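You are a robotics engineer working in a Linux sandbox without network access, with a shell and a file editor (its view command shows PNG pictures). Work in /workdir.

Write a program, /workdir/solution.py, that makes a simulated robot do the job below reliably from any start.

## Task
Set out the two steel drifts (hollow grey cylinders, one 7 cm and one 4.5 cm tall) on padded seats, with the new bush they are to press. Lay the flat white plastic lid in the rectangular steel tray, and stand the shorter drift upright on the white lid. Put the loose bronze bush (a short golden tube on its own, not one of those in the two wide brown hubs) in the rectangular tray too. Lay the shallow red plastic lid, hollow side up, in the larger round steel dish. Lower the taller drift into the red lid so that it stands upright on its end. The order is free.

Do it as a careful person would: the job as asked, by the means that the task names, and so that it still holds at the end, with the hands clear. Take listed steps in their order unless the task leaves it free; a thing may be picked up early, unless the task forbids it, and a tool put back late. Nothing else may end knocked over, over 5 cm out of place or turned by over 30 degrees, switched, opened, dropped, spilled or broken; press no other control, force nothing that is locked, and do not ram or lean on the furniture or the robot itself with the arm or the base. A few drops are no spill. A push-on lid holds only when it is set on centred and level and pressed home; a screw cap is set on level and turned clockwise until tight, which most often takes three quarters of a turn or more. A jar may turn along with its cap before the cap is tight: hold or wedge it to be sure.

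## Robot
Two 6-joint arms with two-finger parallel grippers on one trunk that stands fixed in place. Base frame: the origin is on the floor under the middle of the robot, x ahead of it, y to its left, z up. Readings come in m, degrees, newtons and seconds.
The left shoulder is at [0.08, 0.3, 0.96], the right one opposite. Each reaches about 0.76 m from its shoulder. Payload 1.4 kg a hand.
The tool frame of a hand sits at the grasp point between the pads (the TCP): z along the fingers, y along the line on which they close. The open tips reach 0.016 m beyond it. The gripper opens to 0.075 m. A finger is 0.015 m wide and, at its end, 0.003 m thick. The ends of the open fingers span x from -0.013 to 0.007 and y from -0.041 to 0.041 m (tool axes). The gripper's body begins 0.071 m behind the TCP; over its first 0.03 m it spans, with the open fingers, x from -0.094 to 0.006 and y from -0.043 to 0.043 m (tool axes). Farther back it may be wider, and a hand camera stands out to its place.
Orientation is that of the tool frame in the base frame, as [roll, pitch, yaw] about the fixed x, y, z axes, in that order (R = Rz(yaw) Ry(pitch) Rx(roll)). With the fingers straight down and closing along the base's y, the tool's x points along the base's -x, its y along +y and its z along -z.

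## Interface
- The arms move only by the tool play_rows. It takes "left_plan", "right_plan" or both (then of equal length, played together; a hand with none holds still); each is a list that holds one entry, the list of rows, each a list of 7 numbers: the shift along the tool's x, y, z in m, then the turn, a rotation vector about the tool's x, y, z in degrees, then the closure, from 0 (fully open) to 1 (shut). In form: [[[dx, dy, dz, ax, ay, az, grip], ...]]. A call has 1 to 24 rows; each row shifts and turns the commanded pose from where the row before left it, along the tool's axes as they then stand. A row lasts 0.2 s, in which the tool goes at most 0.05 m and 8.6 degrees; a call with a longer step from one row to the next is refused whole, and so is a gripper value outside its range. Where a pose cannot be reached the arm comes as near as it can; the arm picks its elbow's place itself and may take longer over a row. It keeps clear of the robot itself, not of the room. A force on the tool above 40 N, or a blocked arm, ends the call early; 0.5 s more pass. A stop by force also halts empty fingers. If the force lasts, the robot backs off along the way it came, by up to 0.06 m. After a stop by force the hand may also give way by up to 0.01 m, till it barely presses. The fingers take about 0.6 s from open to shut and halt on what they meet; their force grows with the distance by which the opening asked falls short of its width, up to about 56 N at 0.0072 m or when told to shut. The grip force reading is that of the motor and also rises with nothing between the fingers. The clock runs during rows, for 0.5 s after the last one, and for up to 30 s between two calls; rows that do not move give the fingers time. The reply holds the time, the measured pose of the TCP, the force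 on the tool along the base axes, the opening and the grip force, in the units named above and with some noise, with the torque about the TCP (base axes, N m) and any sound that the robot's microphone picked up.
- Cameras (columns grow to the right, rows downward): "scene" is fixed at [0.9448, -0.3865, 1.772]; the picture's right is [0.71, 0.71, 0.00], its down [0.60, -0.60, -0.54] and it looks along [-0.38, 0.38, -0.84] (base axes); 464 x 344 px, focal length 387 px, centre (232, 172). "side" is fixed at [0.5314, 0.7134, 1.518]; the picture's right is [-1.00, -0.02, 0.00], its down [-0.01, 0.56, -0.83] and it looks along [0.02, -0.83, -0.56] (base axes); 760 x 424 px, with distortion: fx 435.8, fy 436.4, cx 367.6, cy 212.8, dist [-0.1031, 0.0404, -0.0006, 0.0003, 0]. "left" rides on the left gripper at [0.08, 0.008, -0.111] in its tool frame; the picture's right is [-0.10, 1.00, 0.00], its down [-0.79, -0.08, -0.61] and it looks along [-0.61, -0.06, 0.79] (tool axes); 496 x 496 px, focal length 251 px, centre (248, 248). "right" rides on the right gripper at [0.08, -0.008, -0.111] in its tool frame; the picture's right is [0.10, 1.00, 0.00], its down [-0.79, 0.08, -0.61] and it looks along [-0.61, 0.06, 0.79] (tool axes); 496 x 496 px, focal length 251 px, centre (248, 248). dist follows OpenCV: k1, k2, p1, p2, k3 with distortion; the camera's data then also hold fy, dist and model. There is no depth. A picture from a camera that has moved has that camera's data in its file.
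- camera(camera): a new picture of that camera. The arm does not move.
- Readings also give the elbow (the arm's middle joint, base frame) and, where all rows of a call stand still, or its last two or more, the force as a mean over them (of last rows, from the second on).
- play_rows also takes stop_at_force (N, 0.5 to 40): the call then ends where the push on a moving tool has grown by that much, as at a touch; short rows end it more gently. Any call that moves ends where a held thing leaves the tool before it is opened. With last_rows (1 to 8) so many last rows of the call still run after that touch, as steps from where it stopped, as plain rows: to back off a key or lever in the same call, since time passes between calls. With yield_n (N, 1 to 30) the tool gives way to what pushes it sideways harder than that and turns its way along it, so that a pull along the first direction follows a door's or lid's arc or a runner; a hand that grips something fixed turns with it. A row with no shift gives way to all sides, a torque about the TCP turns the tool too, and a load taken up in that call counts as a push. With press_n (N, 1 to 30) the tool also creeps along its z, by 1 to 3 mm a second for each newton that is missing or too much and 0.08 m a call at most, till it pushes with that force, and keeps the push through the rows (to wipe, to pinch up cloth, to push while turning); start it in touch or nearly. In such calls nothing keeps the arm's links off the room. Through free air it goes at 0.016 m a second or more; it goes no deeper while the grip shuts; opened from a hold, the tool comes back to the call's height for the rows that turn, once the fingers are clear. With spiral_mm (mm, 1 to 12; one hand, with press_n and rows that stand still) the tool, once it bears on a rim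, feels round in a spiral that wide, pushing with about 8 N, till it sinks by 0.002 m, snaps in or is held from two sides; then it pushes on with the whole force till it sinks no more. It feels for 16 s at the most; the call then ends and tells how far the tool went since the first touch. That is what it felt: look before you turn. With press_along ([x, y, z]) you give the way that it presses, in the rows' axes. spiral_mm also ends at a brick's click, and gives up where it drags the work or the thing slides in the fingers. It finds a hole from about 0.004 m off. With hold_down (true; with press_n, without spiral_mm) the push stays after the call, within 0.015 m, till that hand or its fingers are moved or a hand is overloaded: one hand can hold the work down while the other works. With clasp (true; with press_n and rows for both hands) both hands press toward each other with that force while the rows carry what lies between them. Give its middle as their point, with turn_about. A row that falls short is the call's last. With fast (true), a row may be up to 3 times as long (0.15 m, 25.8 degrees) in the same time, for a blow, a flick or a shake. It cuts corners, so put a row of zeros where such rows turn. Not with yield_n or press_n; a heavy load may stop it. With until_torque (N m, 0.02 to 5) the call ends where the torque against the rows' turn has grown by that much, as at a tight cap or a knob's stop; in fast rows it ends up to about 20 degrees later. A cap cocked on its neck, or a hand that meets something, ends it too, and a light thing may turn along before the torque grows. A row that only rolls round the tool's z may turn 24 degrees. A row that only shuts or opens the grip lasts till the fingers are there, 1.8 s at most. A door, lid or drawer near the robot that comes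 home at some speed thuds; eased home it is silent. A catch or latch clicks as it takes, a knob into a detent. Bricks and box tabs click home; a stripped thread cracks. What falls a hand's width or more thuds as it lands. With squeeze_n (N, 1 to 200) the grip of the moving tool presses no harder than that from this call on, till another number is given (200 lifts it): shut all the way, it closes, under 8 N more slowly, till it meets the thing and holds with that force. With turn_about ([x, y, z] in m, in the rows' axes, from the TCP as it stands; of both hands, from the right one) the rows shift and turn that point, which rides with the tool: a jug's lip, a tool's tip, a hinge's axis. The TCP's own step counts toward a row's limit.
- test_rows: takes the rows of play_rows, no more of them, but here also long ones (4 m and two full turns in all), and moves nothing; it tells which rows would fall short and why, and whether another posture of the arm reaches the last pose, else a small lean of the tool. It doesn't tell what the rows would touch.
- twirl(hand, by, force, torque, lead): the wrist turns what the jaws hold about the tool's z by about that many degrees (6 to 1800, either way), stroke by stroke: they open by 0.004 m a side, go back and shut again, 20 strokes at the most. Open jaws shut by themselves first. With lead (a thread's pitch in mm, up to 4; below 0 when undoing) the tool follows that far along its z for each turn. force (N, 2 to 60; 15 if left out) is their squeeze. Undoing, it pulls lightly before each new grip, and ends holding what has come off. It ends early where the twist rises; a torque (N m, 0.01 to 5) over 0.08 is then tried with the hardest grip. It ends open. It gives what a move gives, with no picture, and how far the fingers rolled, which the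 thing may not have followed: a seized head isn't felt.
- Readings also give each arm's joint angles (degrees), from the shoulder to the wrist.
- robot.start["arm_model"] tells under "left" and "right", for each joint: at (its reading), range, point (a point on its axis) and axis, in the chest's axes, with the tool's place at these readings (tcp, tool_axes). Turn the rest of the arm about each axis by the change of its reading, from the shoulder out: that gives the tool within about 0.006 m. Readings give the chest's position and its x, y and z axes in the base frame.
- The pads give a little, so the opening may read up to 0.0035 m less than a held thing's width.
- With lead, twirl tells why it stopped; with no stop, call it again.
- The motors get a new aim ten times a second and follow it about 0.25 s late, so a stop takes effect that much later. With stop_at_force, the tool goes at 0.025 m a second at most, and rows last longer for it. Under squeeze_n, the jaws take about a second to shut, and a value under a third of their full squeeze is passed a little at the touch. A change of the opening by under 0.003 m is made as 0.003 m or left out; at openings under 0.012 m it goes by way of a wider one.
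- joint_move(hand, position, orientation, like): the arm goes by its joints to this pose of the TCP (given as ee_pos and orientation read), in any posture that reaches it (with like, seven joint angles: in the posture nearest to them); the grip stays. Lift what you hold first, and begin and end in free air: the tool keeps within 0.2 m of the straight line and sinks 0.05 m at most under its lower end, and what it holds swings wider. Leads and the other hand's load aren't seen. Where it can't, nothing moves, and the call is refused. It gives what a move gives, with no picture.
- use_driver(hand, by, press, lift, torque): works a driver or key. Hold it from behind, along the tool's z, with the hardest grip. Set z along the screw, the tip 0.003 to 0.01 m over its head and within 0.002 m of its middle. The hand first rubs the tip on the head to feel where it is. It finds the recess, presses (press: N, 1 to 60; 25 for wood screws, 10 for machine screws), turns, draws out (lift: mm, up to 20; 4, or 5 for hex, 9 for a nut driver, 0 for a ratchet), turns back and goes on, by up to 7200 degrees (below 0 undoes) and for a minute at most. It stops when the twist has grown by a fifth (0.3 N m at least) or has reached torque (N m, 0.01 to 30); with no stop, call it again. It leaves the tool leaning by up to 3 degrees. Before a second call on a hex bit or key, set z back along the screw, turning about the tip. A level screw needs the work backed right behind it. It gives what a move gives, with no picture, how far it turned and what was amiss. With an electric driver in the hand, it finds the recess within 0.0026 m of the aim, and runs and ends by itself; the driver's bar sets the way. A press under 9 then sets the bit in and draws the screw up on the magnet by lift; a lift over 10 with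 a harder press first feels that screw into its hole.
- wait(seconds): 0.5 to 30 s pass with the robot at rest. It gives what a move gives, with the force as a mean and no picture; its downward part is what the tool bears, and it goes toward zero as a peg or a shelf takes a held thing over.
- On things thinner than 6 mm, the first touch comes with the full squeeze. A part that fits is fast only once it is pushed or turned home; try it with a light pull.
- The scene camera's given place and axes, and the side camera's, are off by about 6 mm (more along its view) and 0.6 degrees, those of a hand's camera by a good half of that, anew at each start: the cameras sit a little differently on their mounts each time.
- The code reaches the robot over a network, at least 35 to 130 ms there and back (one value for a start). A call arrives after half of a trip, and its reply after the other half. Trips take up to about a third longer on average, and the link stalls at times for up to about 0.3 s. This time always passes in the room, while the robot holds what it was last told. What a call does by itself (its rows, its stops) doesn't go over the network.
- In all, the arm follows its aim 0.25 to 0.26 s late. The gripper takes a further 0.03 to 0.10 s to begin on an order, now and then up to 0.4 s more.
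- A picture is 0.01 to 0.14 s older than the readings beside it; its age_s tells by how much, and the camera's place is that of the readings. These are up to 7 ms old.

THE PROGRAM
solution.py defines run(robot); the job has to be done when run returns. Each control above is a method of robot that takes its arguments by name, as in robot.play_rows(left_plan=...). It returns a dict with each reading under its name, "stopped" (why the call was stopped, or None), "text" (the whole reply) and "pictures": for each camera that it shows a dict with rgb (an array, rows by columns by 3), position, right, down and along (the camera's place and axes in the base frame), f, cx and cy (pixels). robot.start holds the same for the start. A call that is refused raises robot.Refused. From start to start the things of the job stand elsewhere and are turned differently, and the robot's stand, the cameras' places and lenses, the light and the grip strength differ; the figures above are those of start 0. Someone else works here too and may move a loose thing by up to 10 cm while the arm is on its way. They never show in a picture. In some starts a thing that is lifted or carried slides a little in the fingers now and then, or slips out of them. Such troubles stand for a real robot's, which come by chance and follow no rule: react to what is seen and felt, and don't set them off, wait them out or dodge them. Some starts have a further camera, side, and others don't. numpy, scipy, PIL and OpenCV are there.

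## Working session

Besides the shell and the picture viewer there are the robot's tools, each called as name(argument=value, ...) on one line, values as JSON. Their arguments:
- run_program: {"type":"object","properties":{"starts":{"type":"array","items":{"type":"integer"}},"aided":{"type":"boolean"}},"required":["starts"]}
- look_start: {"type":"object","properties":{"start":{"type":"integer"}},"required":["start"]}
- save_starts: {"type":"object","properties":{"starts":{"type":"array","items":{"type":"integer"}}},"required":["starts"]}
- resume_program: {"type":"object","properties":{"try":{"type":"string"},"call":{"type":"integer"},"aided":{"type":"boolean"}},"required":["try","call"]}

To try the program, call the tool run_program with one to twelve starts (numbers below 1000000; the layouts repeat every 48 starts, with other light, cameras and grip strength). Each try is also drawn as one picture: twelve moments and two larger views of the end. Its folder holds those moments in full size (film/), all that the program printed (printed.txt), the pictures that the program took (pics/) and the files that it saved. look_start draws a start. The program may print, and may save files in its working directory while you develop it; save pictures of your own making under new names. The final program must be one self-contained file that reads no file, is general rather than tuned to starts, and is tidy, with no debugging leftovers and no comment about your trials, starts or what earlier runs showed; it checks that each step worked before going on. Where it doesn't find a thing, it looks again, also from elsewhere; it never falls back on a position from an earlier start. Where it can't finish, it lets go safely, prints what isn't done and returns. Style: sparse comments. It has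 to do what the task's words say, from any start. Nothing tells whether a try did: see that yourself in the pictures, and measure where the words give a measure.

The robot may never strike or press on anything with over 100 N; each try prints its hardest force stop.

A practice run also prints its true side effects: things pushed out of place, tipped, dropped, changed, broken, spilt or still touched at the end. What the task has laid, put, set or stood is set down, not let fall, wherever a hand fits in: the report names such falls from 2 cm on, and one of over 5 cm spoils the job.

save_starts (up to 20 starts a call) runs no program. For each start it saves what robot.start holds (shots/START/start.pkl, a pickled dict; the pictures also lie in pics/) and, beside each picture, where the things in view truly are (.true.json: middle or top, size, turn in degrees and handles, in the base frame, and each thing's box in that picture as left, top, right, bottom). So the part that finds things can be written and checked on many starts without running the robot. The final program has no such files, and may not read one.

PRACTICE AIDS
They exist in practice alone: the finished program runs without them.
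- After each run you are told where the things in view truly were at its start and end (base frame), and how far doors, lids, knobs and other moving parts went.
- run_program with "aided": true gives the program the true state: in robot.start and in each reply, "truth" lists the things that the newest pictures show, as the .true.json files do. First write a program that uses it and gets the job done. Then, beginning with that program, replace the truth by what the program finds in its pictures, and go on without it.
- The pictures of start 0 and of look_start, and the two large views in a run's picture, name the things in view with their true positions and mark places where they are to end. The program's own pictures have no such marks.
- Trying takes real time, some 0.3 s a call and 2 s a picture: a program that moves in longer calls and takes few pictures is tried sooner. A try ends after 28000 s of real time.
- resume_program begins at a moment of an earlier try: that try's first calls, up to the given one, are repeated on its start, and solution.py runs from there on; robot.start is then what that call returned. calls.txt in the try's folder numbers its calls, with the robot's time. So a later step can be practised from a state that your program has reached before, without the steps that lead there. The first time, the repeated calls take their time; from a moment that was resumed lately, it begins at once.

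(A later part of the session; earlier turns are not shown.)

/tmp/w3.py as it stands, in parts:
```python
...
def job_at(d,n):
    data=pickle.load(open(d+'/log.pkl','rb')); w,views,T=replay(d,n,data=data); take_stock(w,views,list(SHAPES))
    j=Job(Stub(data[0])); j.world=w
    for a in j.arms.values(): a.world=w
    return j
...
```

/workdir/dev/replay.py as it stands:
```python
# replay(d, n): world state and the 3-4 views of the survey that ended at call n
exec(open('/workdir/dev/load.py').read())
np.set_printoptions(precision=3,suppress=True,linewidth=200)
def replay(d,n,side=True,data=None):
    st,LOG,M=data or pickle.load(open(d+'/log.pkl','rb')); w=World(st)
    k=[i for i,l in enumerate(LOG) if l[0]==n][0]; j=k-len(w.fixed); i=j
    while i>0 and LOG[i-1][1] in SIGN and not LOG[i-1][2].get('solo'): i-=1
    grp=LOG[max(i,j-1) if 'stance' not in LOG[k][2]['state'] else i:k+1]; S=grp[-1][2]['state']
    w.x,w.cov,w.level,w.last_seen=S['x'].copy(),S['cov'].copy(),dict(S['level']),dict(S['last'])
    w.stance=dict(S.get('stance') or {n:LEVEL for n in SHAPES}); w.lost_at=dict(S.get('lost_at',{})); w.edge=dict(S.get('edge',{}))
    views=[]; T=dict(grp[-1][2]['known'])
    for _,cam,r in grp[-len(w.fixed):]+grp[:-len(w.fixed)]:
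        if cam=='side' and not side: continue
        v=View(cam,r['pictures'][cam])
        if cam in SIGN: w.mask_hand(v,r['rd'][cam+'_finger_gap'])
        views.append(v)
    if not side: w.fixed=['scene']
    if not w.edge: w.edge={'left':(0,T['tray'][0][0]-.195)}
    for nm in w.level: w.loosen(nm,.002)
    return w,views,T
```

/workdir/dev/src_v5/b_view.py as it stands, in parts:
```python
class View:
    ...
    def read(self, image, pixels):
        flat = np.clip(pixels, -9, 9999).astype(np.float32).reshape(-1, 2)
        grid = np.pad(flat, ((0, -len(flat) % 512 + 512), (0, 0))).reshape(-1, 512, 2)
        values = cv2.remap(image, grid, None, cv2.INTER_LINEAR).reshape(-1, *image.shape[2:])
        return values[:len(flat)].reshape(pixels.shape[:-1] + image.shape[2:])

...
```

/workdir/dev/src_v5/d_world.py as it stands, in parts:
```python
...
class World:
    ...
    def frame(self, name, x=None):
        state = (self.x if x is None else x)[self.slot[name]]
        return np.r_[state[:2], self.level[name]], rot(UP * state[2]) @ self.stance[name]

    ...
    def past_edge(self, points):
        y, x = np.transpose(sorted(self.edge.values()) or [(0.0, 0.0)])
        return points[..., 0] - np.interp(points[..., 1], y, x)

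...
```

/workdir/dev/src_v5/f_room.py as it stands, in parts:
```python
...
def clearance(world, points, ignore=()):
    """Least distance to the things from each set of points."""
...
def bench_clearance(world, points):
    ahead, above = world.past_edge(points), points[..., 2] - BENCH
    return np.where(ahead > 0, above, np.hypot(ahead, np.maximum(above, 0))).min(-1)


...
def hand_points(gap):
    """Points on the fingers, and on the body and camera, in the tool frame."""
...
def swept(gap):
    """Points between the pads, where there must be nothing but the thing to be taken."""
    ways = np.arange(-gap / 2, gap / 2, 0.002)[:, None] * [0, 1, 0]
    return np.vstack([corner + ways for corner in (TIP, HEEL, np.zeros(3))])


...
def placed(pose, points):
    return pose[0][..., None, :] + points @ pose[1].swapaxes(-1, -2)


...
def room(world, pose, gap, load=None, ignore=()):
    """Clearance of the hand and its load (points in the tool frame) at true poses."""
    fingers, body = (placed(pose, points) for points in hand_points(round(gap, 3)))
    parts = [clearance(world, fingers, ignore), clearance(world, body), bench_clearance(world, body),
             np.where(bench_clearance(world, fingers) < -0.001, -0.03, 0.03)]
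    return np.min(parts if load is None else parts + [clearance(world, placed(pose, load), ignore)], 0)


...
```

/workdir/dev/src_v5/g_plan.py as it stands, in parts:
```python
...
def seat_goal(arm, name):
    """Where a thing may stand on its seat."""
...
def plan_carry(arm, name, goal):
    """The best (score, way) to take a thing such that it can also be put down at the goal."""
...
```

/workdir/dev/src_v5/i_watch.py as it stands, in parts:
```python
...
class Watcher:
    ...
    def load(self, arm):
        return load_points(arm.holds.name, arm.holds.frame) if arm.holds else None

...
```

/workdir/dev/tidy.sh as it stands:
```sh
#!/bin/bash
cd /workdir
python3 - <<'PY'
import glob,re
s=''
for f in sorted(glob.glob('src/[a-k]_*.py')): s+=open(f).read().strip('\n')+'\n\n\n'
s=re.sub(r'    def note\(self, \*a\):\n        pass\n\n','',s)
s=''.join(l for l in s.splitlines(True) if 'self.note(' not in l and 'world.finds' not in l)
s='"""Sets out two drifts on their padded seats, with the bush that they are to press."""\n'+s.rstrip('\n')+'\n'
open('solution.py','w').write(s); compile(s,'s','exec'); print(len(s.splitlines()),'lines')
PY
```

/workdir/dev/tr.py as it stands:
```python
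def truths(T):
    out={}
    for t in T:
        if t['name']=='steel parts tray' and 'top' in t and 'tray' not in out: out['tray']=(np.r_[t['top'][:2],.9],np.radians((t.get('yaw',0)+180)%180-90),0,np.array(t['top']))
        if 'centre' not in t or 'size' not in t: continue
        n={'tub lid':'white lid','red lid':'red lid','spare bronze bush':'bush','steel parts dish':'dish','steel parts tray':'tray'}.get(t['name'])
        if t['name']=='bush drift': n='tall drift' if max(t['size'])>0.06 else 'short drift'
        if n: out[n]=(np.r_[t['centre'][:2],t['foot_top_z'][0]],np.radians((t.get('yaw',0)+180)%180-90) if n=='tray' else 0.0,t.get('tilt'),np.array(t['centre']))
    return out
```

```bash
cd /workdir; dev/tidy.sh; cut -c1-220 runs/033_start106/out.txt | grep -vE "^   see" | tail -70; cat /tmp/w4.py /tmp/w3.py /tmp/par.sh
```

```text
2023 lines
SURVEY 346 tr20(-2,1) di8(-5,1) wh20(-0,-0) bu44(-3,-1) sh6(-3,-1)T90/90 re26(-5,-0) missing [('tall drift', [0.368, 0.3, 1.045], 9)]
#346 plan tall drift seat_goal 0.0120 [0.652 0.087 0.967] az-20 t53
#349 SETBACK the dish is not where it was
SURVEY 359 tr19(-1,1) wh20(-0,-0) bu44(-3,-1) sh7(-2,-1)T90/90 di17(-2,-2) re25(-3,-1) missing [('tall drift', [0.369, 0.31, 1.042], 10)]
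#359 plan tall drift seat_goal 0.0100 [0.677 0.068 0.967] az-21 t56
#362 SETBACK the dish is not where it was
SURVEY 372 tr20(-1,1) wh19(-1,-1) bu43(-2,-1) sh7(-2,-1)T90/90 di13(-1,-1) re24(-3,-1) missing [('tall drift', [0.37, 0.305, 1.038], 11)]
#372 plan tall drift seat_goal -0.0085 [0.697 0.051 0.967] az-21 t56
#372 plan tall drift aside_goal 0.0120 [0.526 0.027 0.949] az-30 t53
#374 plan tall drift seat_goal -0.0087 [0.697 0.051 0.967] az-21 t56
#374 plan tall drift aside_goal 0.0120 [0.524 0.027 0.949] az-30 t53
  bear_down #382 l [0.5336 0.0205 0.9617] t56.6 err [ 9. -6. 24.] F [-1.  2.  3.] gap 0.0306 51.4 slack 127/124
  release #383 l [0.5332 0.0203 0.9626] t56.7 err [ 8. -6. 24.] F [-0.  1.  1.] gap 0.0596 0.1 slack 127/125
SURVEY 393 tr20(-1,0) wh20(0,0) bu45(-3,-2) sh7(-2,-1)T90/90 di14(-2,-2) re25(-5,-2) ta31(-1,-1) missing []
#393 OPTION tall drift left seat_goal 0.0112 [0.543 0.023 0.956] az-30 t64 0.0750 0.0320
  grasp #406 l [0.5428 0.0237 0.9579] t64.1 err [1. 0. 1.] F [ 0. -1.  0.] gap 0.0307 50.9 slack 152/149
#411 plan tall drift seat_goal 0.0120 [0.707 0.047 0.976] az-21 t64
   STOP 412 stopped in row 6 (left hand): the held thing left the tool; the commanded pose is now the measured one
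#412 SETBACK the left hand was stopped (stopped in row 6 (left hand): the held thing left the tool; the commanded pose is now the measured one)
SURVEY 426 tr26(-2,1) wh30(0,-1) bu52(-4,-2) sh11(-2,-1)T90/90 di24(-3,-1) re33(-6,-1) ta30(-1,-1)T90/90 missing []
#426 OPTION tall drift right lying_goal 0.0059 [0.601 0.058 0.917] az53 t51 0.0523 0.0320
  grasp #441 r [0.6017 0.0583 0.9186] t51.5 err [1. 0. 1.] F [ 1.  1. -1.] gap 0.0308 50.9 slack 31/20
#445 plan tall drift lying_goal 0.0120 [ 0.501 -0.3    0.919] az4 t52
#448 plan tall drift lying_goal 0.0120 [ 0.506 -0.3    0.919] az4 t52
  bear_down #456 r [ 0.5148 -0.2993  0.9234] t54.7 err [ 8.  1. 16.] F [-1.  0.  2.] gap 0.0308 51.7 slack 234/218
  release #457 r [ 0.5176 -0.2993  0.9262] t55.6 err [10.  1. 19.] F [-1.  0.  2.] gap 0.0438 0.1 slack 234/218
SURVEY 467 tr21(-3,1) wh21(-0,0) bu43(-5,-2) sh6(-3,-2)T90/90 di13(-2,-2) re25(-6,-2) ta17(-2,-2)T90/90 missing []
#467 OPTION tall drift right turning_goal 0.0040 [ 0.529 -0.299  0.921] az-2 t20 0.0750 0.0320
  grasp #482 r [ 0.5273 -0.2987  0.9224] t20.2 err [ 1. -0.  2.] F [0. 0. 1.] gap 0.0308 50.2 slack 79/63
#485 plan tall drift turning_goal 0.0110 [ 0.515 -0.292  0.922] az-95 t20
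   STOP 486 stopped in row 5 (right hand): the held thing left the tool; the commanded pose is now the measured one
#486 SETBACK the right hand was stopped (stopped in row 5 (right hand): the held thing left the tool; the commanded pose is now the measured one)
SURVEY 499 tr23(-4,1) wh25(-1,-0) bu47(-5,-2) sh8(-5,-2)T90/90 di15(-2,-2) re26(-5,-2) ta25(-5,-1)T90/90 missing []
#499 OPTION short drift right turning_goal -0.0018 [ 0.628 -0.069  0.931] az36 t40 0.0550 0.0450
#512 SETBACK the right hand was stopped (it did not follow)
SURVEY 522 di13(-2,-2) re25(-5,-2) ta15(-7,-2)T90/90 tr19(-1,0) wh17(-5,-1) bu35(-5,-3) sh6(-2,1)T90/90 missing []
#522 OPTION short drift right turning_goal -0.0030 [ 0.593 -0.077  0.931] az53 t36 0.0550 0.0450
#538 SETBACK the right hand was stopped (it did not follow)
   STOP 543 stopped in row 18 (right hand): the force on the tool passed its limit at 40 N (the readings are from after the stop); the commanded pose is
#543 SETBACK the right hand was stopped (stopped in row 18 (right hand): the force on the tool passed its limit at 40 N (the readings are from after the stop); the commanded pose is now the measured one)
SURVEY 553 di13(-2,-2) re25(-5,-2) ta18(-7,-1)T90/90 tr18(-1,-1) wh24(-3,-2) bu43(-6,-1) sh4(-6,-1)T90/90 missing []
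#553 OPTION tray right () -0.0003 [-0.03  0.    0.  ]
SURVEY 576 di12(-2,-2) re25(-5,-2) ta21(-6,-0)T90/90 tr21(-5,-2) wh21(-4,-1) bu40(-5,-0) sh6(-7,-1)T90/90 missing []
#576 OPTION short drift right turning_goal 0.0017 [ 0.581 -0.105  0.929] az79 t37 0.0450 0.0360
  grasp #591 r [ 0.5838 -0.1087  0.9304] t36.8 err [-2. -2.  2.] F [-7. -2. -1.] gap 0.0351 50.9 slack 7/4
#593 plan short drift turning_goal 0.0109 [ 0.513 -0.418  0.927] az69 t38
#597 plan short drift turning_goal 0.0109 [ 0.513 -0.418  0.927] az69 t38
  bear_down #606 r [ 0.5127 -0.4178  0.9271] t38.6 err [-1.  0. 14.] F [ 4. -4.  6.] gap 0.035 51.5 slack 48/41
  release #607 r [ 0.513  -0.418   0.9222] t38.7 err [-0. -0.  9.] F [ 4. -2.  2.] gap 0.0481 0.4 slack 50/43
SURVEY 618 di12(-2,-2) re26(-6,-2) ta19(-7,-2)T90/90 tr19(-6,0) wh23(-3,-2) bu40(-6,-3) sh15(-8,-2)T90/90 missing []
#618 OPTION short drift right seat_goal 0.0107 [ 0.522 -0.379  0.926] az-97 t29 0.0750 0.0360
  grasp #636 r [ 0.5194 -0.3796  0.9283] t29.1 err [-2. -1.  2.] F [ 3.  0. -0.] gap 0.0614 50.9 slack 33/20
#636 SETBACK the short drift is not between the fingers
SURVEY 650 di12(-3,-3) re24(-7,-2) ta5(-19,-6)T90/90 tr23(-6,-0) wh32(-4,-1) bu45(-6,-3) sh24(-9,-1)T90/90 missing []
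#650 OPTION short drift right seat_goal 0.0104 [ 0.519 -0.377  0.93 ] az-81 t31 0.0750 0.0360
  grasp #664 r [ 0.5118 -0.3802  0.9296] t30.2 err [-1. -1. -0.] F [5. 1. 3.] gap 0.0351 51.7 slack 67/57
#667 plan short drift seat_goal 0.0113 [ 0.604 -0.153  0.944] az7 t61
#670 plan short drift seat_goal 0.0113 [ 0.604 -0.153  0.944] az7 t61
  bear_down #678 r [ 0.6084 -0.151   0.9442] t63.3 err [ 4.  1. 14.] F [-0.  0.  1.] gap 0.0347 48.6 slack 151/138
  release #679 r [ 0.6123 -0.1497  0.9499] t64.9 err [ 7.  3. 20.] F [1. 0. 1.] gap 0.0596 0.0 slack 151/138
SURVEY 689 di13(-3,-2) re25(-7,-2) ta4(-30,2)T90/90 tr21(-6,-0) wh11(-4,-3) bu40(-6,-3) sh29(-6,-2) missing []
#689 OPTION tall drift right seat_goal -0.0827 [ 0.515 -0.278  0.925] az16 t22 0.0750 0.0320
SURVEY 697 di12(-3,-1) re28(-6,-1) ta2(-31,4)T90/90 tr17(-4,-0) wh14(-6,-3) bu45(-8,-3) sh31(-7,-2) missing []
#697 OPTION tall drift right seat_goal -0.0827 [ 0.514 -0.275  0.925] az16 t22 0.0750 0.0320
SURVEY 705 di16(-3,-2) re24(-6,-2) ta4(-30,4)T90/90 tr18(-6,-1) wh10(-5,-1) bu34(-8,-2) sh21(-6,-1) missing []
#705 OPTION tall drift right seat_goal -0.0827 [ 0.515 -0.275  0.925] az16 t22 0.0750 0.0320
SURVEY 713 di12(-3,-1) re27(-7,-2) ta2(-31,5)T90/90 tr20(-6,1) wh12(-6,-2) bu47(-8,-3) sh31(-7,-2) missing []
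#713 OPTION tall drift right seat_goal -0.0827 [ 0.514 -0.274  0.925] az16 t22 0.0750 0.0320
SURVEY 721 di12(-3,-1) re25(-7,-2) ta5(-32,3)T90/90 tr18(-4,-1) wh11(-6,-2) bu38(-9,-2) sh29(-7,-1) missing []
#721 OPTION tall drift right seat_goal -0.0827 [ 0.513 -0.276  0.925] az15 t22 0.0750 0.0320
exec(open('/workdir/dev/replay.py').read())
_s=search; F={}
def search(w,views,name):
    r=_s(w,views,name); T=TT[name][3]; good=[f[0] for f in w.finds if np.linalg.norm((f[1]-T)[:2])<.02]; bad=[f for f in w.finds if np.linalg.norm((f[1]-T)[:2])>=.03]
    F[name[:2]]='%.0f/%.0f'%(max(good,default=-99),bad[0][0])+('%s'%np.round(bad[0][1][:2]-TT['tray'][3][:2],2) if bad[0][0]>max(good,default=-99)-8 else '')+'v%d'%len(views); return r
ds=sorted(d for p in sys.argv[2:] for d in glob.glob('runs/'+p+'*'))
for d in ds[int(sys.argv[1])::2]:
    f='/tmp/cs/first_%s.fs'%d[5:]
    if not os.path.exists(f):
        st,LOG,M=pickle.load(open(d+'/log.pkl','rb')); pickle.dump((st,LOG[:4],None),open(f,'wb'))
    data=pickle.load(open(f,'rb'))
    for side in eval(os.environ.get('SIDE','(True,)')):
        w,views,TT=replay(d,data[1][-1][0],side=side,data=data); w.edge={}; F.clear(); take_stock(w,views,list(SHAPES))
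        print(d[5:],'S' if side else '-',' '.join(k+v for k,v in F.items()),flush=True)
exec(open('/workdir/dev/replay.py').read())
def job_at(d,n):
    data=pickle.load(open(d+'/log.pkl','rb')); w,views,T=replay(d,n,data=data); take_stock(w,views,list(SHAPES))
    j=Job(Stub(data[0])); j.world=w
    for a in j.arms.values(): a.world=w
    return j
if __name__=='__main__':
  for d in sys.argv[1:]:
    j=job_at(glob.glob('runs/'+d)[0],10); w=j.world; a=j.arms['right']; print(d,w.place('tray'),w.x[w.slot['right']][:3]*1e3,np.degrees(w.x[w.slot['right']][3:]))
    for dx,dy in ((0,0),(-.03,0),(-.025,-.02)):
      w.x[w.slot['tray']][:2]+=[dx,dy]
      for c,spot in seat_goal(a,'white lid').spots[:2]:
        with w.supposing(gone='white lid'):
            lay=plan_lay(a,pinched(1),Goal([(0,spot)],standing))[0]
            w.assume('white lid',spot+[.004,0,0],LEVEL,.001)
            r=[max(o.score for o in j.carries(n,seat_goal)) for n in ('bush','short drift')]
        print(' ',dx,dy,np.round(spot-w.place('tray'),3),'lay %.1f bush %.1f drift %.1f'%(lay*1e3,r[0]*1e3,r[1]*1e3))
      w.x[w.slot['tray']][:2]-=[dx,dy]
#!/bin/bash
export OMP_NUM_THREADS=1; cd /workdir; f=$1; shift
python3 $f 0 "$@" > /tmp/o0.txt 2>&1 & python3 $f 1 "$@" > /tmp/o1.txt 2>&1; wait; cat /tmp/o0.txt /tmp/o1.txt | sort
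```

run_program(starts=[300,301])

```text
start 300: the program ran to its end; ended at 352 s after 248 calls; force stops 0; side effects: none; picture: runs/034_start300/film.png
truly, at the start (base frame, m): tub lid middle [0.603, -0.289, 0.902], turned 176.0 degrees; steel parts tray top [0.73, -0.13, 0.902], turned -90.0 degrees; bush drift middle [0.592, -0.062, 0.922], turned -32.0 degrees; spare bronze bush middle [0.59, -0.13, 0.91], turned -90.0 degrees; red lid middle [0.666, 0.292, 0.906], turned 179.0 degrees; dish top [0.73, 0.09, 0.914], turned -90.0 degrees; bush drift middle [0.557, 0.052, 0.935], turned 32.0 degrees; red lid top [0.666, 0.292, 0.904], turned 179.0 degrees; hex key middle [0.704, -0.484, 0.902], turned -175.0 degrees; steel parts tray middle [0.73, -0.13, 0.928], turned -90.0 degrees; steel parts dish middle [0.73, 0.09, 0.921], turned -90.0 degrees
truly, at the end (base frame, m): tub lid middle [0.751, -0.092, 0.906], turned 171.0 degrees; steel parts tray top [0.73, -0.13, 0.902], turned -90.0 degrees; bush drift middle [0.738, -0.091, 0.931], turned -39.0 degrees; spare bronze bush middle [0.723, -0.165, 0.914], turned -108.0 degrees; red lid middle [0.73, 0.089, 0.92], turned 162.0 degrees; dish top [0.73, 0.09, 0.914], turned -90.0 degrees; bush drift middle [0.733, 0.09, 0.953], turned 42.0 degrees; red lid top [0.73, 0.089, 0.918], turned 162.0 degrees; hex key middle [0.704, -0.484, 0.902], turned -175.0 degrees; steel parts tray middle [0.73, -0.13, 0.928], turned -90.0 degrees; steel parts dish middle [0.73, 0.09, 0.921], turned -90.0 degrees
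truly, parts that move: pliers handle turns from 0 (shut) to 24 (open) degrees: -0 at the start, -0 to -0 on the way, -0 at the end; test key slides from 0 (shut) to 2 (open) mm: -0 at the start, -0 to -0 on the way, -0 at the end; tester on key slides from 0 (shut) to 2 (open) mm: -0 at the start, -0 to -0 on the way, -0 at the end; bath heat key slides from 0 (shut) to 2 (open) mm: -0 at the start, -0 to -0 on the way, -0 at the end; bath start key slides from 0 (shut) to 2 (open) mm: -0 at the start, -0 to -0 on the way, -0 at the end
Setback: the white lid does not overhang enough.
Setback: the bush is not where it was.

start 301: the program ran to its end; ended at 316 s after 216 calls; force stops 0; side effects: none; picture: runs/034_start301/film.png
truly, at the start (base frame, m): tub lid middle [0.579, -0.247, 0.902], turned -124.0 degrees; steel parts tray top [0.73, -0.13, 0.902], turned -90.0 degrees; bush drift middle [0.566, -0.074, 0.922], turned 76.0 degrees; spare bronze bush middle [0.59, -0.13, 0.91], turned -90.0 degrees; red lid middle [0.579, 0.196, 0.906], turned 4.0 degrees; dish top [0.719, 0.076, 0.914], turned 86.0 degrees; bush drift middle [0.649, 0.204, 0.935], turned 97.0 degrees; red lid top [0.579, 0.196, 0.904], turned 4.0 degrees; hex key middle [0.704, -0.484, 0.902], turned -175.0 degrees; steel parts tray middle [0.73, -0.13, 0.928], turned -90.0 degrees; steel parts dish middle [0.719, 0.076, 0.921], turned 86.0 degrees
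truly, at the end (base frame, m): tub lid middle [0.75, -0.094, 0.906], turned -126.0 degrees; steel parts tray top [0.73, -0.13, 0.902], turned -90.0 degrees; bush drift middle [0.745, -0.084, 0.931], turned 69.0 degrees; spare bronze bush middle [0.732, -0.16, 0.914], turned -117.0 degrees; red lid middle [0.72, 0.075, 0.92], turned -1.0 degrees; dish top [0.719, 0.076, 0.914], turned 86.0 degrees; bush drift middle [0.719, 0.075, 0.953], turned 86.0 degrees; red lid top [0.72, 0.075, 0.918], turned -1.0 degrees; hex key middle [0.704, -0.484, 0.902], turned -175.0 degrees; steel parts tray middle [0.73, -0.13, 0.928], turned -90.0 degrees; steel parts dish middle [0.719, 0.076, 0.921], turned 86.0 degrees
truly, parts that move: pliers handle turns from 0 (shut) to 24 (open) degrees: -0 at the start, -0 to -0 on the way, -0 at the end; test key slides from 0 (shut) to 2 (open) mm: -0 at the start, -0 to -0 on the way, -0 at the end; tester on key slides from 0 (shut) to 2 (open) mm: -0 at the start, -0 to -0 on the way, -0 at the end; bath heat key slides from 0 (shut) to 2 (open) mm: -0 at the start, -0 to -0 on the way, -0 at the end
```

```bash
cd /workdir; cut -c1-200 runs/033_start106/out.txt | awk '/^SURVEY 346/{p=1} {a[NR]=$0} p&&!q{q=NR} END{for(i=q-42;i<q+16;i++)print a[i]}'; cat /tmp/mv.py /tmp/look.py; cat dev/e11.py; cat dev/replay.py
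```

```text
  grasp #184 l [0.5012 0.05   0.9588] t52.4 err [ 0. -0.  0.] F [-1.  0.  1.] gap 0.0305 51.1 slack 150/146
   see 188 tr3.6(-1,-1) di6.1(-2,-2) re-0.1(-2,-2) d [ -4.   6. -10.] held off [ 0.  1. -0.] tilt 1
#188 plan tall drift seat_goal 0.0120 [0.672 0.089 0.977] az-19 t52
DROP 189 tall drift [0.673 0.081 1.047]
#189 SETBACK the left hand was stopped (harness drop)
SURVEY 202 tr24(-0,-0) di24(-3,-2) wh23(1,-1) bu55(-4,-3) sh7(-4,-2)T90/90 re30(-4,-2) ta23(-2,-2)T90/90 missing []
#202 OPTION tall drift left aside_goal -0.0011 [0.649 0.106 0.941] az-4 t33 0.0410 0.0320
   see 206 di6.2(-3,-1) re5.7(-4,-2) ta5.4(-3,-2)T90/90 d [-2.  6. -6.] 
   see 213 tr0.1(-0,0) di4.8(-3,-2) re5.2(-3,-2) ta5.9(-3,-2)T90/90 d [-3.  5. -7.] 
  grasp #220 l [0.6525 0.1049 0.9463] t34.1 err [ 4. -2.  6.] F [ 7. -2.  5.] gap 0.0302 50.9 slack 12/6
   see 226 di3.7(-2,-3) re1.1(-16,-1) d [-4.  4. -8.] held off [ 6.  1. -7.] tilt 90
#226 plan tall drift aside_goal 0.0058 [ 0.526 -0.002  0.936] az10 t97
   STOP 227 stopped in row 18 (left hand): the held thing left the tool; the commanded pose is now the measured one
#227 SETBACK the left hand was stopped (stopped in row 18 (left hand): the held thing left the tool; the commanded pose is now the measured one)
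SURVEY 241 tr25(-2,0) di25(-2,-2) wh21(1,-0) bu52(-5,-3) sh7(-3,-2)T90/90 re56(-4,-2)T147/147 ta10(-2,-2)T90/90 missing []
#241 OPTION tall drift left turning_goal 0.0004 [0.706 0.083 0.94 ] az-1 t59 0.0750 0.0320
   see 245 tr1.0(-2,0) di4.0(-2,-2) re8.0(-4,-2)T147/147 ta0.1(-3,-2)T90/90 d [-3.  2. -7.] 
   see 252 tr0.1(-2,0) di0.3(-2,-2) re4.1(-4,-2)T147/147 ta-0.4(-4,-2)T90/90 d [ -5.   1. -10.] 
  grasp #257 l [0.715  0.0831 0.9568] t62.6 err [ 9. -0. 17.] F [ 3. -1.  1.] gap 0.0 39.2 slack 25/18
#257 SETBACK the tall drift is not between the fingers
SURVEY 270 tr23(-2,0) di22(-2,-1) wh20(1,0) bu48(-5,-3) sh7(-3,-3)T90/90 re36(-5,-2)T147/148 ta11(-2,-3)T90/90 missing []
#270 OPTION tall drift left turning_goal -0.0018 [0.7   0.071 0.938] az-3 t57 0.0637 0.0320
   see 274 tr1.1(-2,1) di3.3(-2,-1) re8.3(-5,-2)T147/148 ta0.7(-1,-3)T90/90 d [-3.  3. -6.] 
   see 278 tr1.5(-1,1) di1.3(-2,-1) re4.6(-5,-2)T147/148 d [-4.  2. -8.] 
  grasp #282 l [0.7049 0.0703 0.9452] t57.9 err [ 4. -1.  7.] F [ 2. -0. -0.] gap 0.0307 48.7 slack 17/10
   see 288 tr0.9(-1,1) di1.2(-1,0) re-2.7(12,-14)T147/142 d [-5.  2. -9.] held off [-1.  2. -4.] tilt 78
#288 plan tall drift turning_goal 0.0109 [0.514 0.31  0.932] az91 t42
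   see 292  d [-9.  2.  5.] held off [10. -9. -9.] tilt 91
#292 plan tall drift turning_goal 0.0109 [0.514 0.31  0.932] az91 t42
   see 296  d [-10.   2.   5.] held off [12. -9. -8.] tilt 88
  bear_down #300 l [0.5143 0.3106 0.9379] t41.9 err [-0.  0. 17.] F [ 5. -3.  6.] gap 0.0302 46.7 slack 39/31
  release #301 l [0.5136 0.3094 0.9388] t41.9 err [-1. -1. 17.] F [-0. -1. -0.] gap 0.0443 0.1 slack 39/30
   see 303 ta3.7(-8,7)T90/90 d [-9.  6.  3.] 
SURVEY 312 tr20(-2,1) di19(-1,-1) wh18(1,1) bu43(-5,-2) sh7(-3,-2)T90/90 ta19(-3,1)T90/90 re28(-3,-1) missing []
#312 OPTION tall drift left seat_goal 0.0120 [0.521 0.315 0.924] az-87 t35 0.0750 0.0320
   see 316 di1.7(-1,-1) ta5.5(-5,1)T90/90 re0.7(-2,-1) d [-6.  7. 16.] 
   see 320 di-0.0(-1,-1) ta3.5(-7,-0)T90/90 d [-6.  7. 16.] 
  grasp #327 l [0.5088 0.3041 0.9291] t37.4 err [ -9. -10.   4.] F [-5.  4. 10.] gap 0.0314 50.8 slack 44/29
   see 333  d [-6.  8. 16.] held off [ 11. -12.  -4.] tilt 89
#333 plan tall drift seat_goal 0.0120 [0.636 0.099 0.967] az-19 t53
   see 336 tr6.7(-1,2) di-4.2(-20,8) bu-1.2(-4,-2) re-1.2(-21,11) d [-2.  3. -6.] held off [-9.  5. -9.] tilt 2
#336 SETBACK the dish is not where it was
SURVEY 346 tr20(-2,1) di8(-5,1) wh20(-0,-0) bu44(-3,-1) sh6(-3,-1)T90/90 re26(-5,-0) missing [('tall drift', [0.368, 0.3, 1.045], 9)]
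#346 plan tall drift seat_goal 0.0120 [0.652 0.087 0.967] az-20 t53
   see 349 tr6.3(-2,1) di-2.3(-29,18) bu0.0(-3,-1) re-1.0(-28,19) d [-9. -2. -7.] held off [-2. 12. -7.] tilt 2
#349 SETBACK the dish is not where it was
SURVEY 359 tr19(-1,1) wh20(-0,-0) bu44(-3,-1) sh7(-2,-1)T90/90 di17(-2,-2) re25(-3,-1) missing [('tall drift', [0.369, 0.31, 1.042], 10)]
#359 plan tall drift seat_goal 0.0100 [0.677 0.068 0.967] az-21 t56
   see 362 tr4.7(-1,1) di-3.7(-25,14) d [-10.   0.  -7.] held off [ 0. 10. -9.] tilt 2
#362 SETBACK the dish is not where it was
SURVEY 372 tr20(-1,1) wh19(-1,-1) bu43(-2,-1) sh7(-2,-1)T90/90 di13(-1,-1) re24(-3,-1) missing [('tall drift', [0.37, 0.305, 1.038], 11)]
#372 plan tall drift seat_goal -0.0085 [0.697 0.051 0.967] az-21 t56
#372 plan tall drift aside_goal 0.0120 [0.526 0.027 0.949] az-30 t53
   see 374 tr1.8(0,1) di4.8(-2,-3) d [-10.   1.  -8.] held off [  1.  12. -13.] tilt 1
#374 plan tall drift seat_goal -0.0087 [0.697 0.051 0.967] az-21 t56
#374 plan tall drift aside_goal 0.0120 [0.524 0.027 0.949] az-30 t53
   see 378 tr2.8(0,1) di5.6(-2,-2) d [-9.  0. -9.] held off [ -1.   9. -13.] tilt 3
  bear_down #382 l [0.5336 0.0205 0.9617] t56.6 err [ 9. -6. 24.] F [-1.  2.  3.] gap 0.0306 51.4 slack 127/124
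exec(open('/workdir/dev/load.py').read())
np.set_printoptions(precision=3,suppress=True,linewidth=200)
d=glob.glob('runs/'+sys.argv[1]+'*')[0]; st,LOG,M=pickle.load(open(d+'/log.pkl','rb'))
for rg in sys.argv[2:]:
  a,b=map(int,rg.split('-'))
  for m in M:
    if a<=m[0]<=b: print(m[0],m[1][0],'c-r',np.round((m[2][0]-m[4][0])*1e3),'goal',m[3][0],'r-g',np.round((m[4][0]-m[3][0])*1e3),'J',np.round(posture(m[1],*m[4])[0]),'sl %.0f/%.0f'%(posture(m[1],*m[4])[1]*1e3,posture(m[1],*m[5])[1]*1e3),'t%.0f'%tilt_of(m[5][1]),np.round(m[6]),m[7])
# usage: look.py RUN call,call,... [k] : logged pictures w/ truth of drifts and tray
import sys,pickle,cv2,numpy as np,glob
np.set_printoptions(precision=3,suppress=True,linewidth=200)
d=glob.glob('runs/'+sys.argv[1]+'*')[0]; st,LOG,M=pickle.load(open(d+'/log.pkl','rb')); ims=[]
for n in map(int,sys.argv[2].split(',')):
    _,cam,r=min(LOG,key=lambda l:abs(l[0]-n)); im=r['pictures'][cam]['rgb'][:,:,::-1].copy(); im=cv2.resize(im,None,fx=496/im.shape[0],fy=496/im.shape[0]); cv2.putText(im,'%d %s'%(_,cam),(5,20),0,.6,(0,255,255),2); ims.append(im)
    print(_,cam,[(t['name'][-10:],t.get('centre'),t.get('yaw'),t.get('tilt')) for t in r.get('truth',[]) if t['name'] in ('bush drift','steel parts tray') and 'centre' in t])
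c=int(sys.argv[3]) if len(sys.argv)>3 else 3
rows=[np.hstack(ims[i:i+c]) for i in range(0,len(ims),c)]; w=max(r.shape[1] for r in rows)
cv2.imwrite('dev/m.png',np.vstack([cv2.copyMakeBorder(r,0,0,0,w-r.shape[1],0) for r in rows]))
# drop harness: DROPS = things that are let go once, at a random height/point of their carry
import zlib
_pr=Spy.play_rows; ST={}
def play_rows(s,**k):
    if 'rng' not in ST: ST['rng']=np.random.default_rng(zlib.crc32(s.start['pictures']['scene']['rgb'].tobytes())+SEED); ST['left']=list(DROPS)
    for side,a in J[0].arms.items():
        key=side+'_plan'
        if key in k and a.holds and a.holds.name in ST['left'] and ST.get('crossing') and len(k[key][0])>8:
            rows=k[key][0]; c=int(ST['rng'].uniform(*SHARE)*len(rows)); ST['left'].remove(a.holds.name)
            rows=[r[:6]+[0.0 if i>=c else r[6]] for i,r in enumerate(rows[:c+3])]+[[0.0]*7]*2
            if len(rows)>24: _pr(s,**{key:[rows[:10]]}); rows=rows[10:]
            r=_pr(s,**{key:[rows]}); r['stopped']='harness drop'; say('DROP',s.n,a.holds.name,np.round(r[side+'_ee_pos'],3))
            r[side+'_finger_gap']=0.0
            return r
    return _pr(s,**k)
Spy.play_rows=play_rows
_cross=Watcher.cross
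def cross(s,arm,t):
    ST['crossing']=True
    try: _cross(s,arm,t)
    finally: ST['crossing']=False
Watcher.cross=cross
# replay(d, n): world state and the 3-4 views of the survey that ended at call n
exec(open('/workdir/dev/load.py').read())
np.set_printoptions(precision=3,suppress=True,linewidth=200)
def replay(d,n,side=True,data=None):
    st,LOG,M=data or pickle.load(open(d+'/log.pkl','rb')); w=World(st)
    k=[i for i,l in enumerate(LOG) if l[0]==n][0]; j=k-len(w.fixed); i=j
    while i>0 and LOG[i-1][1] in SIGN and not LOG[i-1][2].get('solo'): i-=1
    grp=LOG[max(i,j-1) if 'stance' not in LOG[k][2]['state'] else i:k+1]; S=grp[-1][2]['state']
    w.x,w.cov,w.level,w.last_seen=S['x'].copy(),S['cov'].copy(),dict(S['level']),dict(S['last'])
    w.stance=dict(S.get('stance') or {n:LEVEL for n in SHAPES}); w.lost_at=dict(S.get('lost_at',{})); w.edge=dict(S.get('edge',{}))
    views=[]; T=dict(grp[-1][2]['known'])
    for _,cam,r in grp[-len(w.fixed):]+grp[:-len(w.fixed)]:
        if cam=='side' and not side: continue
        v=View(cam,r['pictures'][cam])
        if cam in SIGN: w.mask_hand(v,r['rd'][cam+'_finger_gap'])
        views.append(v)
    if not side: w.fixed=['scene']
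    if not w.edge: w.edge={'left':(0,T['tray'][0][0]-.195)}
    for nm in w.level: w.loosen(nm,.002)
    return w,views,T
```

```bash
cd /workdir; cut -c1-200 runs/033_start105/out.txt | grep -n -B9 -A3 "no room to take" | head -40; cat runs/033_start105/printed.txt | tail -5; cat dev/load.py; ls runs/033_start105
```

```text
84-#281 plan tall drift turning_goal 0.0110 [0.573 0.293 0.921] az70 t22
85-   see 285  d [3. 4. 2.] held off [-1. -2.  1.] tilt 91
86-  bear_down #290 l [0.5722 0.2934 0.9224] t22.6 err [-0.  1. 14.] F [ 8. -3.  4.] gap 0.0308 58.1 slack 22/19
87-  release #291 l [0.5778 0.2936 0.9239] t23.2 err [ 5.  1. 15.] F [ 8. -1.  3.] gap 0.044 0.2 slack 22/19
88-   see 294 ta7.1(2,1)T90/90 d [4. 5. 2.] 
89-SURVEY 303 tr16(0,1) di13(2,2) wh15(0,4) re23(-0,2) sh8(-2,4) bu24(-2,2) ta19(-2,2)T90/90 missing []
90-#303 OPTION tall drift left seat_goal 0.0120 [0.566 0.321 0.924] az-69 t31 0.0750 0.0320
91-   see 307 di2.7(1,2) re3.2(-1,2) ta10.2(-0,0)T90/90 d [ 3.  4. -0.] 
92-   see 314 di1.5(1,2) re0.3(-1,2) ta9.0(1,-0)T90/90 d [ 4.  5. -1.] 
93:#314 SETBACK no room to take the tall drift
94-SURVEY 324 tr16(0,-0) di14(0,2) wh14(0,5) re24(-1,2) sh5(-2,4) bu26(-2,2) ta18(-1,1)T90/90 missing []
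95-#324 OPTION tall drift left seat_goal 0.0120 [0.566 0.321 0.924] az-69 t31 0.0750 0.0320
96-   see 328 di2.5(0,2) re3.0(-1,2) ta8.2(-0,0)T90/90 d [ 3.  4. -1.] 
97-   see 332 di1.3(-0,2) re-0.2(-1,2) ta9.9(1,-0)T90/90 d [ 5.  6. -1.] 
98:#332 SETBACK no room to take the tall drift
99-SURVEY 342 tr16(0,-0) di14(1,2) wh15(0,4) re24(-1,2) sh6(-2,4) bu25(-2,1) ta19(-1,1)T90/90 missing []
100-#342 OPTION tall drift left seat_goal 0.0120 [0.566 0.321 0.924] az-68 t31 0.0750 0.0320
101-   see 346 di2.7(0,2) re2.8(-2,2) ta9.7(-1,0)T90/90 d [3. 5. 0.] 
102-   see 353 di1.3(0,2) re0.3(-2,3) ta9.3(1,0)T90/90 d [ 4.  7. -1.] 
103:#353 SETBACK no room to take the tall drift
104-SURVEY 363 tr15(-0,-1) di12(1,2) wh15(-0,3) re23(-2,3) sh6(-2,4) bu26(0,1) ta18(-1,2)T90/90 missing []
105-#363 OPTION tall drift left seat_goal 0.0120 [0.566 0.321 0.924] az-69 t31 0.0750 0.0320
106-   see 367 di2.9(-0,2) re2.6(-2,2) ta8.7(-0,0)T90/90 d [ 4.  4. -1.] 
107-   see 373 di1.2(-0,2) re0.3(-2,3) ta9.8(1,0)T90/90 d [ 5.  6. -1.] 
108:#373 SETBACK no room to take the tall drift
109-SURVEY 383 tr16(-1,-1) di13(0,2) wh15(-0,4) re24(-2,2) sh6(-2,4) bu25(-1,1) ta18(-1,1)T90/90 missing []
110-#383 OPTION tall drift left seat_goal 0.0120 [0.566 0.321 0.924] az-68 t31 0.0750 0.0320
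111-   see 387 di2.6(-0,2) re3.0(-2,2) ta10.4(-1,-0)T90/90 d [ 3.  4. -0.] 
112-   see 391 di1.0(-0,2) re-0.4(-2,2) ta9.2(1,-0)T90/90 d [ 4.  6. -1.] 
113:#391 SETBACK no room to take the tall drift
114-SURVEY 401 tr16(-0,-1) di13(0,2) wh15(-0,4) re23(-2,1) sh5(-2,4) bu26(-2,1) ta18(-1,1)T90/90 missing []
115-#401 OPTION tall drift left seat_goal 0.0120 [0.566 0.32  0.924] az-69 t31 0.0750 0.0320
116-   see 405 di2.5(-0,2) re2.8(-2,1) ta9.8(-1,-0)T90/90 d [ 3.  4. -0.] 
117-   see 412 di1.3(-0,2) re-0.2(-2,2) ta9.6(0,-0)T90/90 d [ 4.  5. -1.] 
118:#412 SETBACK no room to take the tall drift
119-SURVEY 422 tr16(-0,-2) di14(-0,2) wh15(0,3) re24(-1,2) sh6(-2,3) bu26(-3,3) ta18(-2,1)T90/90 missing []
120-#422 OPTION tray right () -0.0050 [-0.03  0.    0.  ]
121-SURVEY 430 tr15(0,-0) di14(-1,2) wh18(-1,2) re26(0,1) sh11(-2,3) bu36(-4,3) ta14(-2,0)T90/90 missing []
Setback: no room to take the tall drift.
Setback: no room to take the tall drift.
Setback: the short drift is not where it was.
Setback: the tray is not where it was.
pending ['tall drift']
import glob,pickle,json,time,sys,os
for f in sorted(glob.glob('/workdir/src/*.py')): exec(compile(open(f).read(),f,'exec'))
exec(open('/workdir/dev/tr.py').read())
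def overlay(w,view,k=1,names=None):
    im=cv2.resize(view.rgb[:,:,::-1],None,fx=k,fy=k,interpolation=cv2.INTER_CUBIC)
    for n in names or w.level:
        for u in w.edges(view,n,w.x)[1]: cv2.circle(im,tuple(np.int32((u+.5)*k)),1,(0,255,0),-1)
    return im
def save(ims,cols,f='/workdir/dev/m.png'):
    ims=list(ims); h=max(i.shape[0] for i in ims); w=max(i.shape[1] for i in ims)
    ims=[cv2.copyMakeBorder(i,0,h-i.shape[0],0,w-i.shape[1],0) for i in ims]
    while len(ims)%cols: ims.append(np.zeros_like(ims[0]))
    cv2.imwrite(f,np.vstack([np.hstack(ims[i:i+cols]) for i in range(0,len(ims),cols)]))
def start(s): return pickle.load(open(f'/workdir/shots/{s}/start.pkl','rb'))
def true_things(s):
    T={}
    for f in glob.glob(f'/workdir/shots/{s}/pics/*.true.json'): T.update(truths(json.load(open(f))['things']))
    return T
class Stub:
    def __init__(s,st): s.start=st
calls.txt
film
film.png
log.pkl
out.txt
pics
printed.txt
solution.py
```

```bash
cd /workdir; cat > /tmp/w5.py <<'E'
exec(open('/tmp/w3.py').read().split("if __name__")[0])
j=job_at('runs/033_start105',303); w=j.world; a=j.arms['left']; name='tall drift'
sc,way=plan_carry(a,name,seat_goal(a,name)); print(sc,way)
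pose=way.pose
f,b=(placed(pose,p) for p in hand_points(round(way.gap,3)))
print('fingers',clearance(w,f,[name]),bench_clearance(w,f),'body',clearance(w,b),bench_clearance(w,b),'swept',clearance(w,placed(pose,swept(way.gap)),[name]))
print(room(w,pose,way.gap,swept(way.gap),[name]), w.frame(name), w.edge)
print(f[np.argsort(f[:,2])[:5]], w.past_edge(f[np.argsort(f[:,2])[:5]]))
st,LOG,M=pickle.load(open('runs/033_start105/log.pkl','rb'))
for n,c,r in LOG:
    if n in (307,314): S=r['state']; print(n,S['level'],S['x'][w.slot[name]],S['edge'])
E
python3 /tmp/w5.py
```

```text
0.01199999943081757 Way(pose=(array([0.566, 0.321, 0.924]), array([[-0.026, -0.983,  0.184],
       [-0.878, -0.065, -0.474],
       [ 0.477, -0.174, -0.861]])), gap=0.075, width=0.032, entry=array([-0.006,  0.017,  0.042]))
fingers 0.03 0.0019802408136894156 body 0.03 0.03618020092343757 swept 0.03
0.03 (array([0.571, 0.265, 0.916]), array([[-0.   , -0.998, -0.066],
       [ 0.   , -0.066,  0.998],
       [-1.   ,  0.   ,  0.   ]])) {'left': (np.float64(0.22318400862765908), np.float64(0.5340000000000003)), 'right': (np.float64(-0.2121684022074161), np.float64(0.5300000000000002))}
[[0.529 0.323 0.897]
 [0.532 0.323 0.897]
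 [0.528 0.326 0.901]
 [0.531 0.326 0.901]
 [0.528 0.314 0.901]] [-0.005 -0.002 -0.006 -0.003 -0.006]
307 {'tray': np.float64(0.9), 'dish': np.float64(0.9), 'white lid': np.float64(0.904), 'red lid': np.float64(0.914), 'short drift': np.float64(0.904), 'bush': np.float64(0.904), 'tall drift': np.float64(0.9156925644864518)} [ 0.571  0.265 -0.021] {'left': (np.float64(0.2231840086276587), np.float64(0.5340000000000003)), 'right': (np.float64(-0.2121684022074331), np.float64(0.5300000000000002))}
314 {'tray': np.float64(0.9), 'dish': np.float64(0.9), 'white lid': np.float64(0.904), 'red lid': np.float64(0.914), 'short drift': np.float64(0.904), 'bush': np.float64(0.904), 'tall drift': np.float64(0.9156925644864518)} [ 0.572  0.263 -0.01 ] {'left': (np.float64(0.3084390089109905), np.float64(0.5280000000000002)), 'right': (np.float64(-0.2121684022074331), np.float64(0.5300000000000002))}
```

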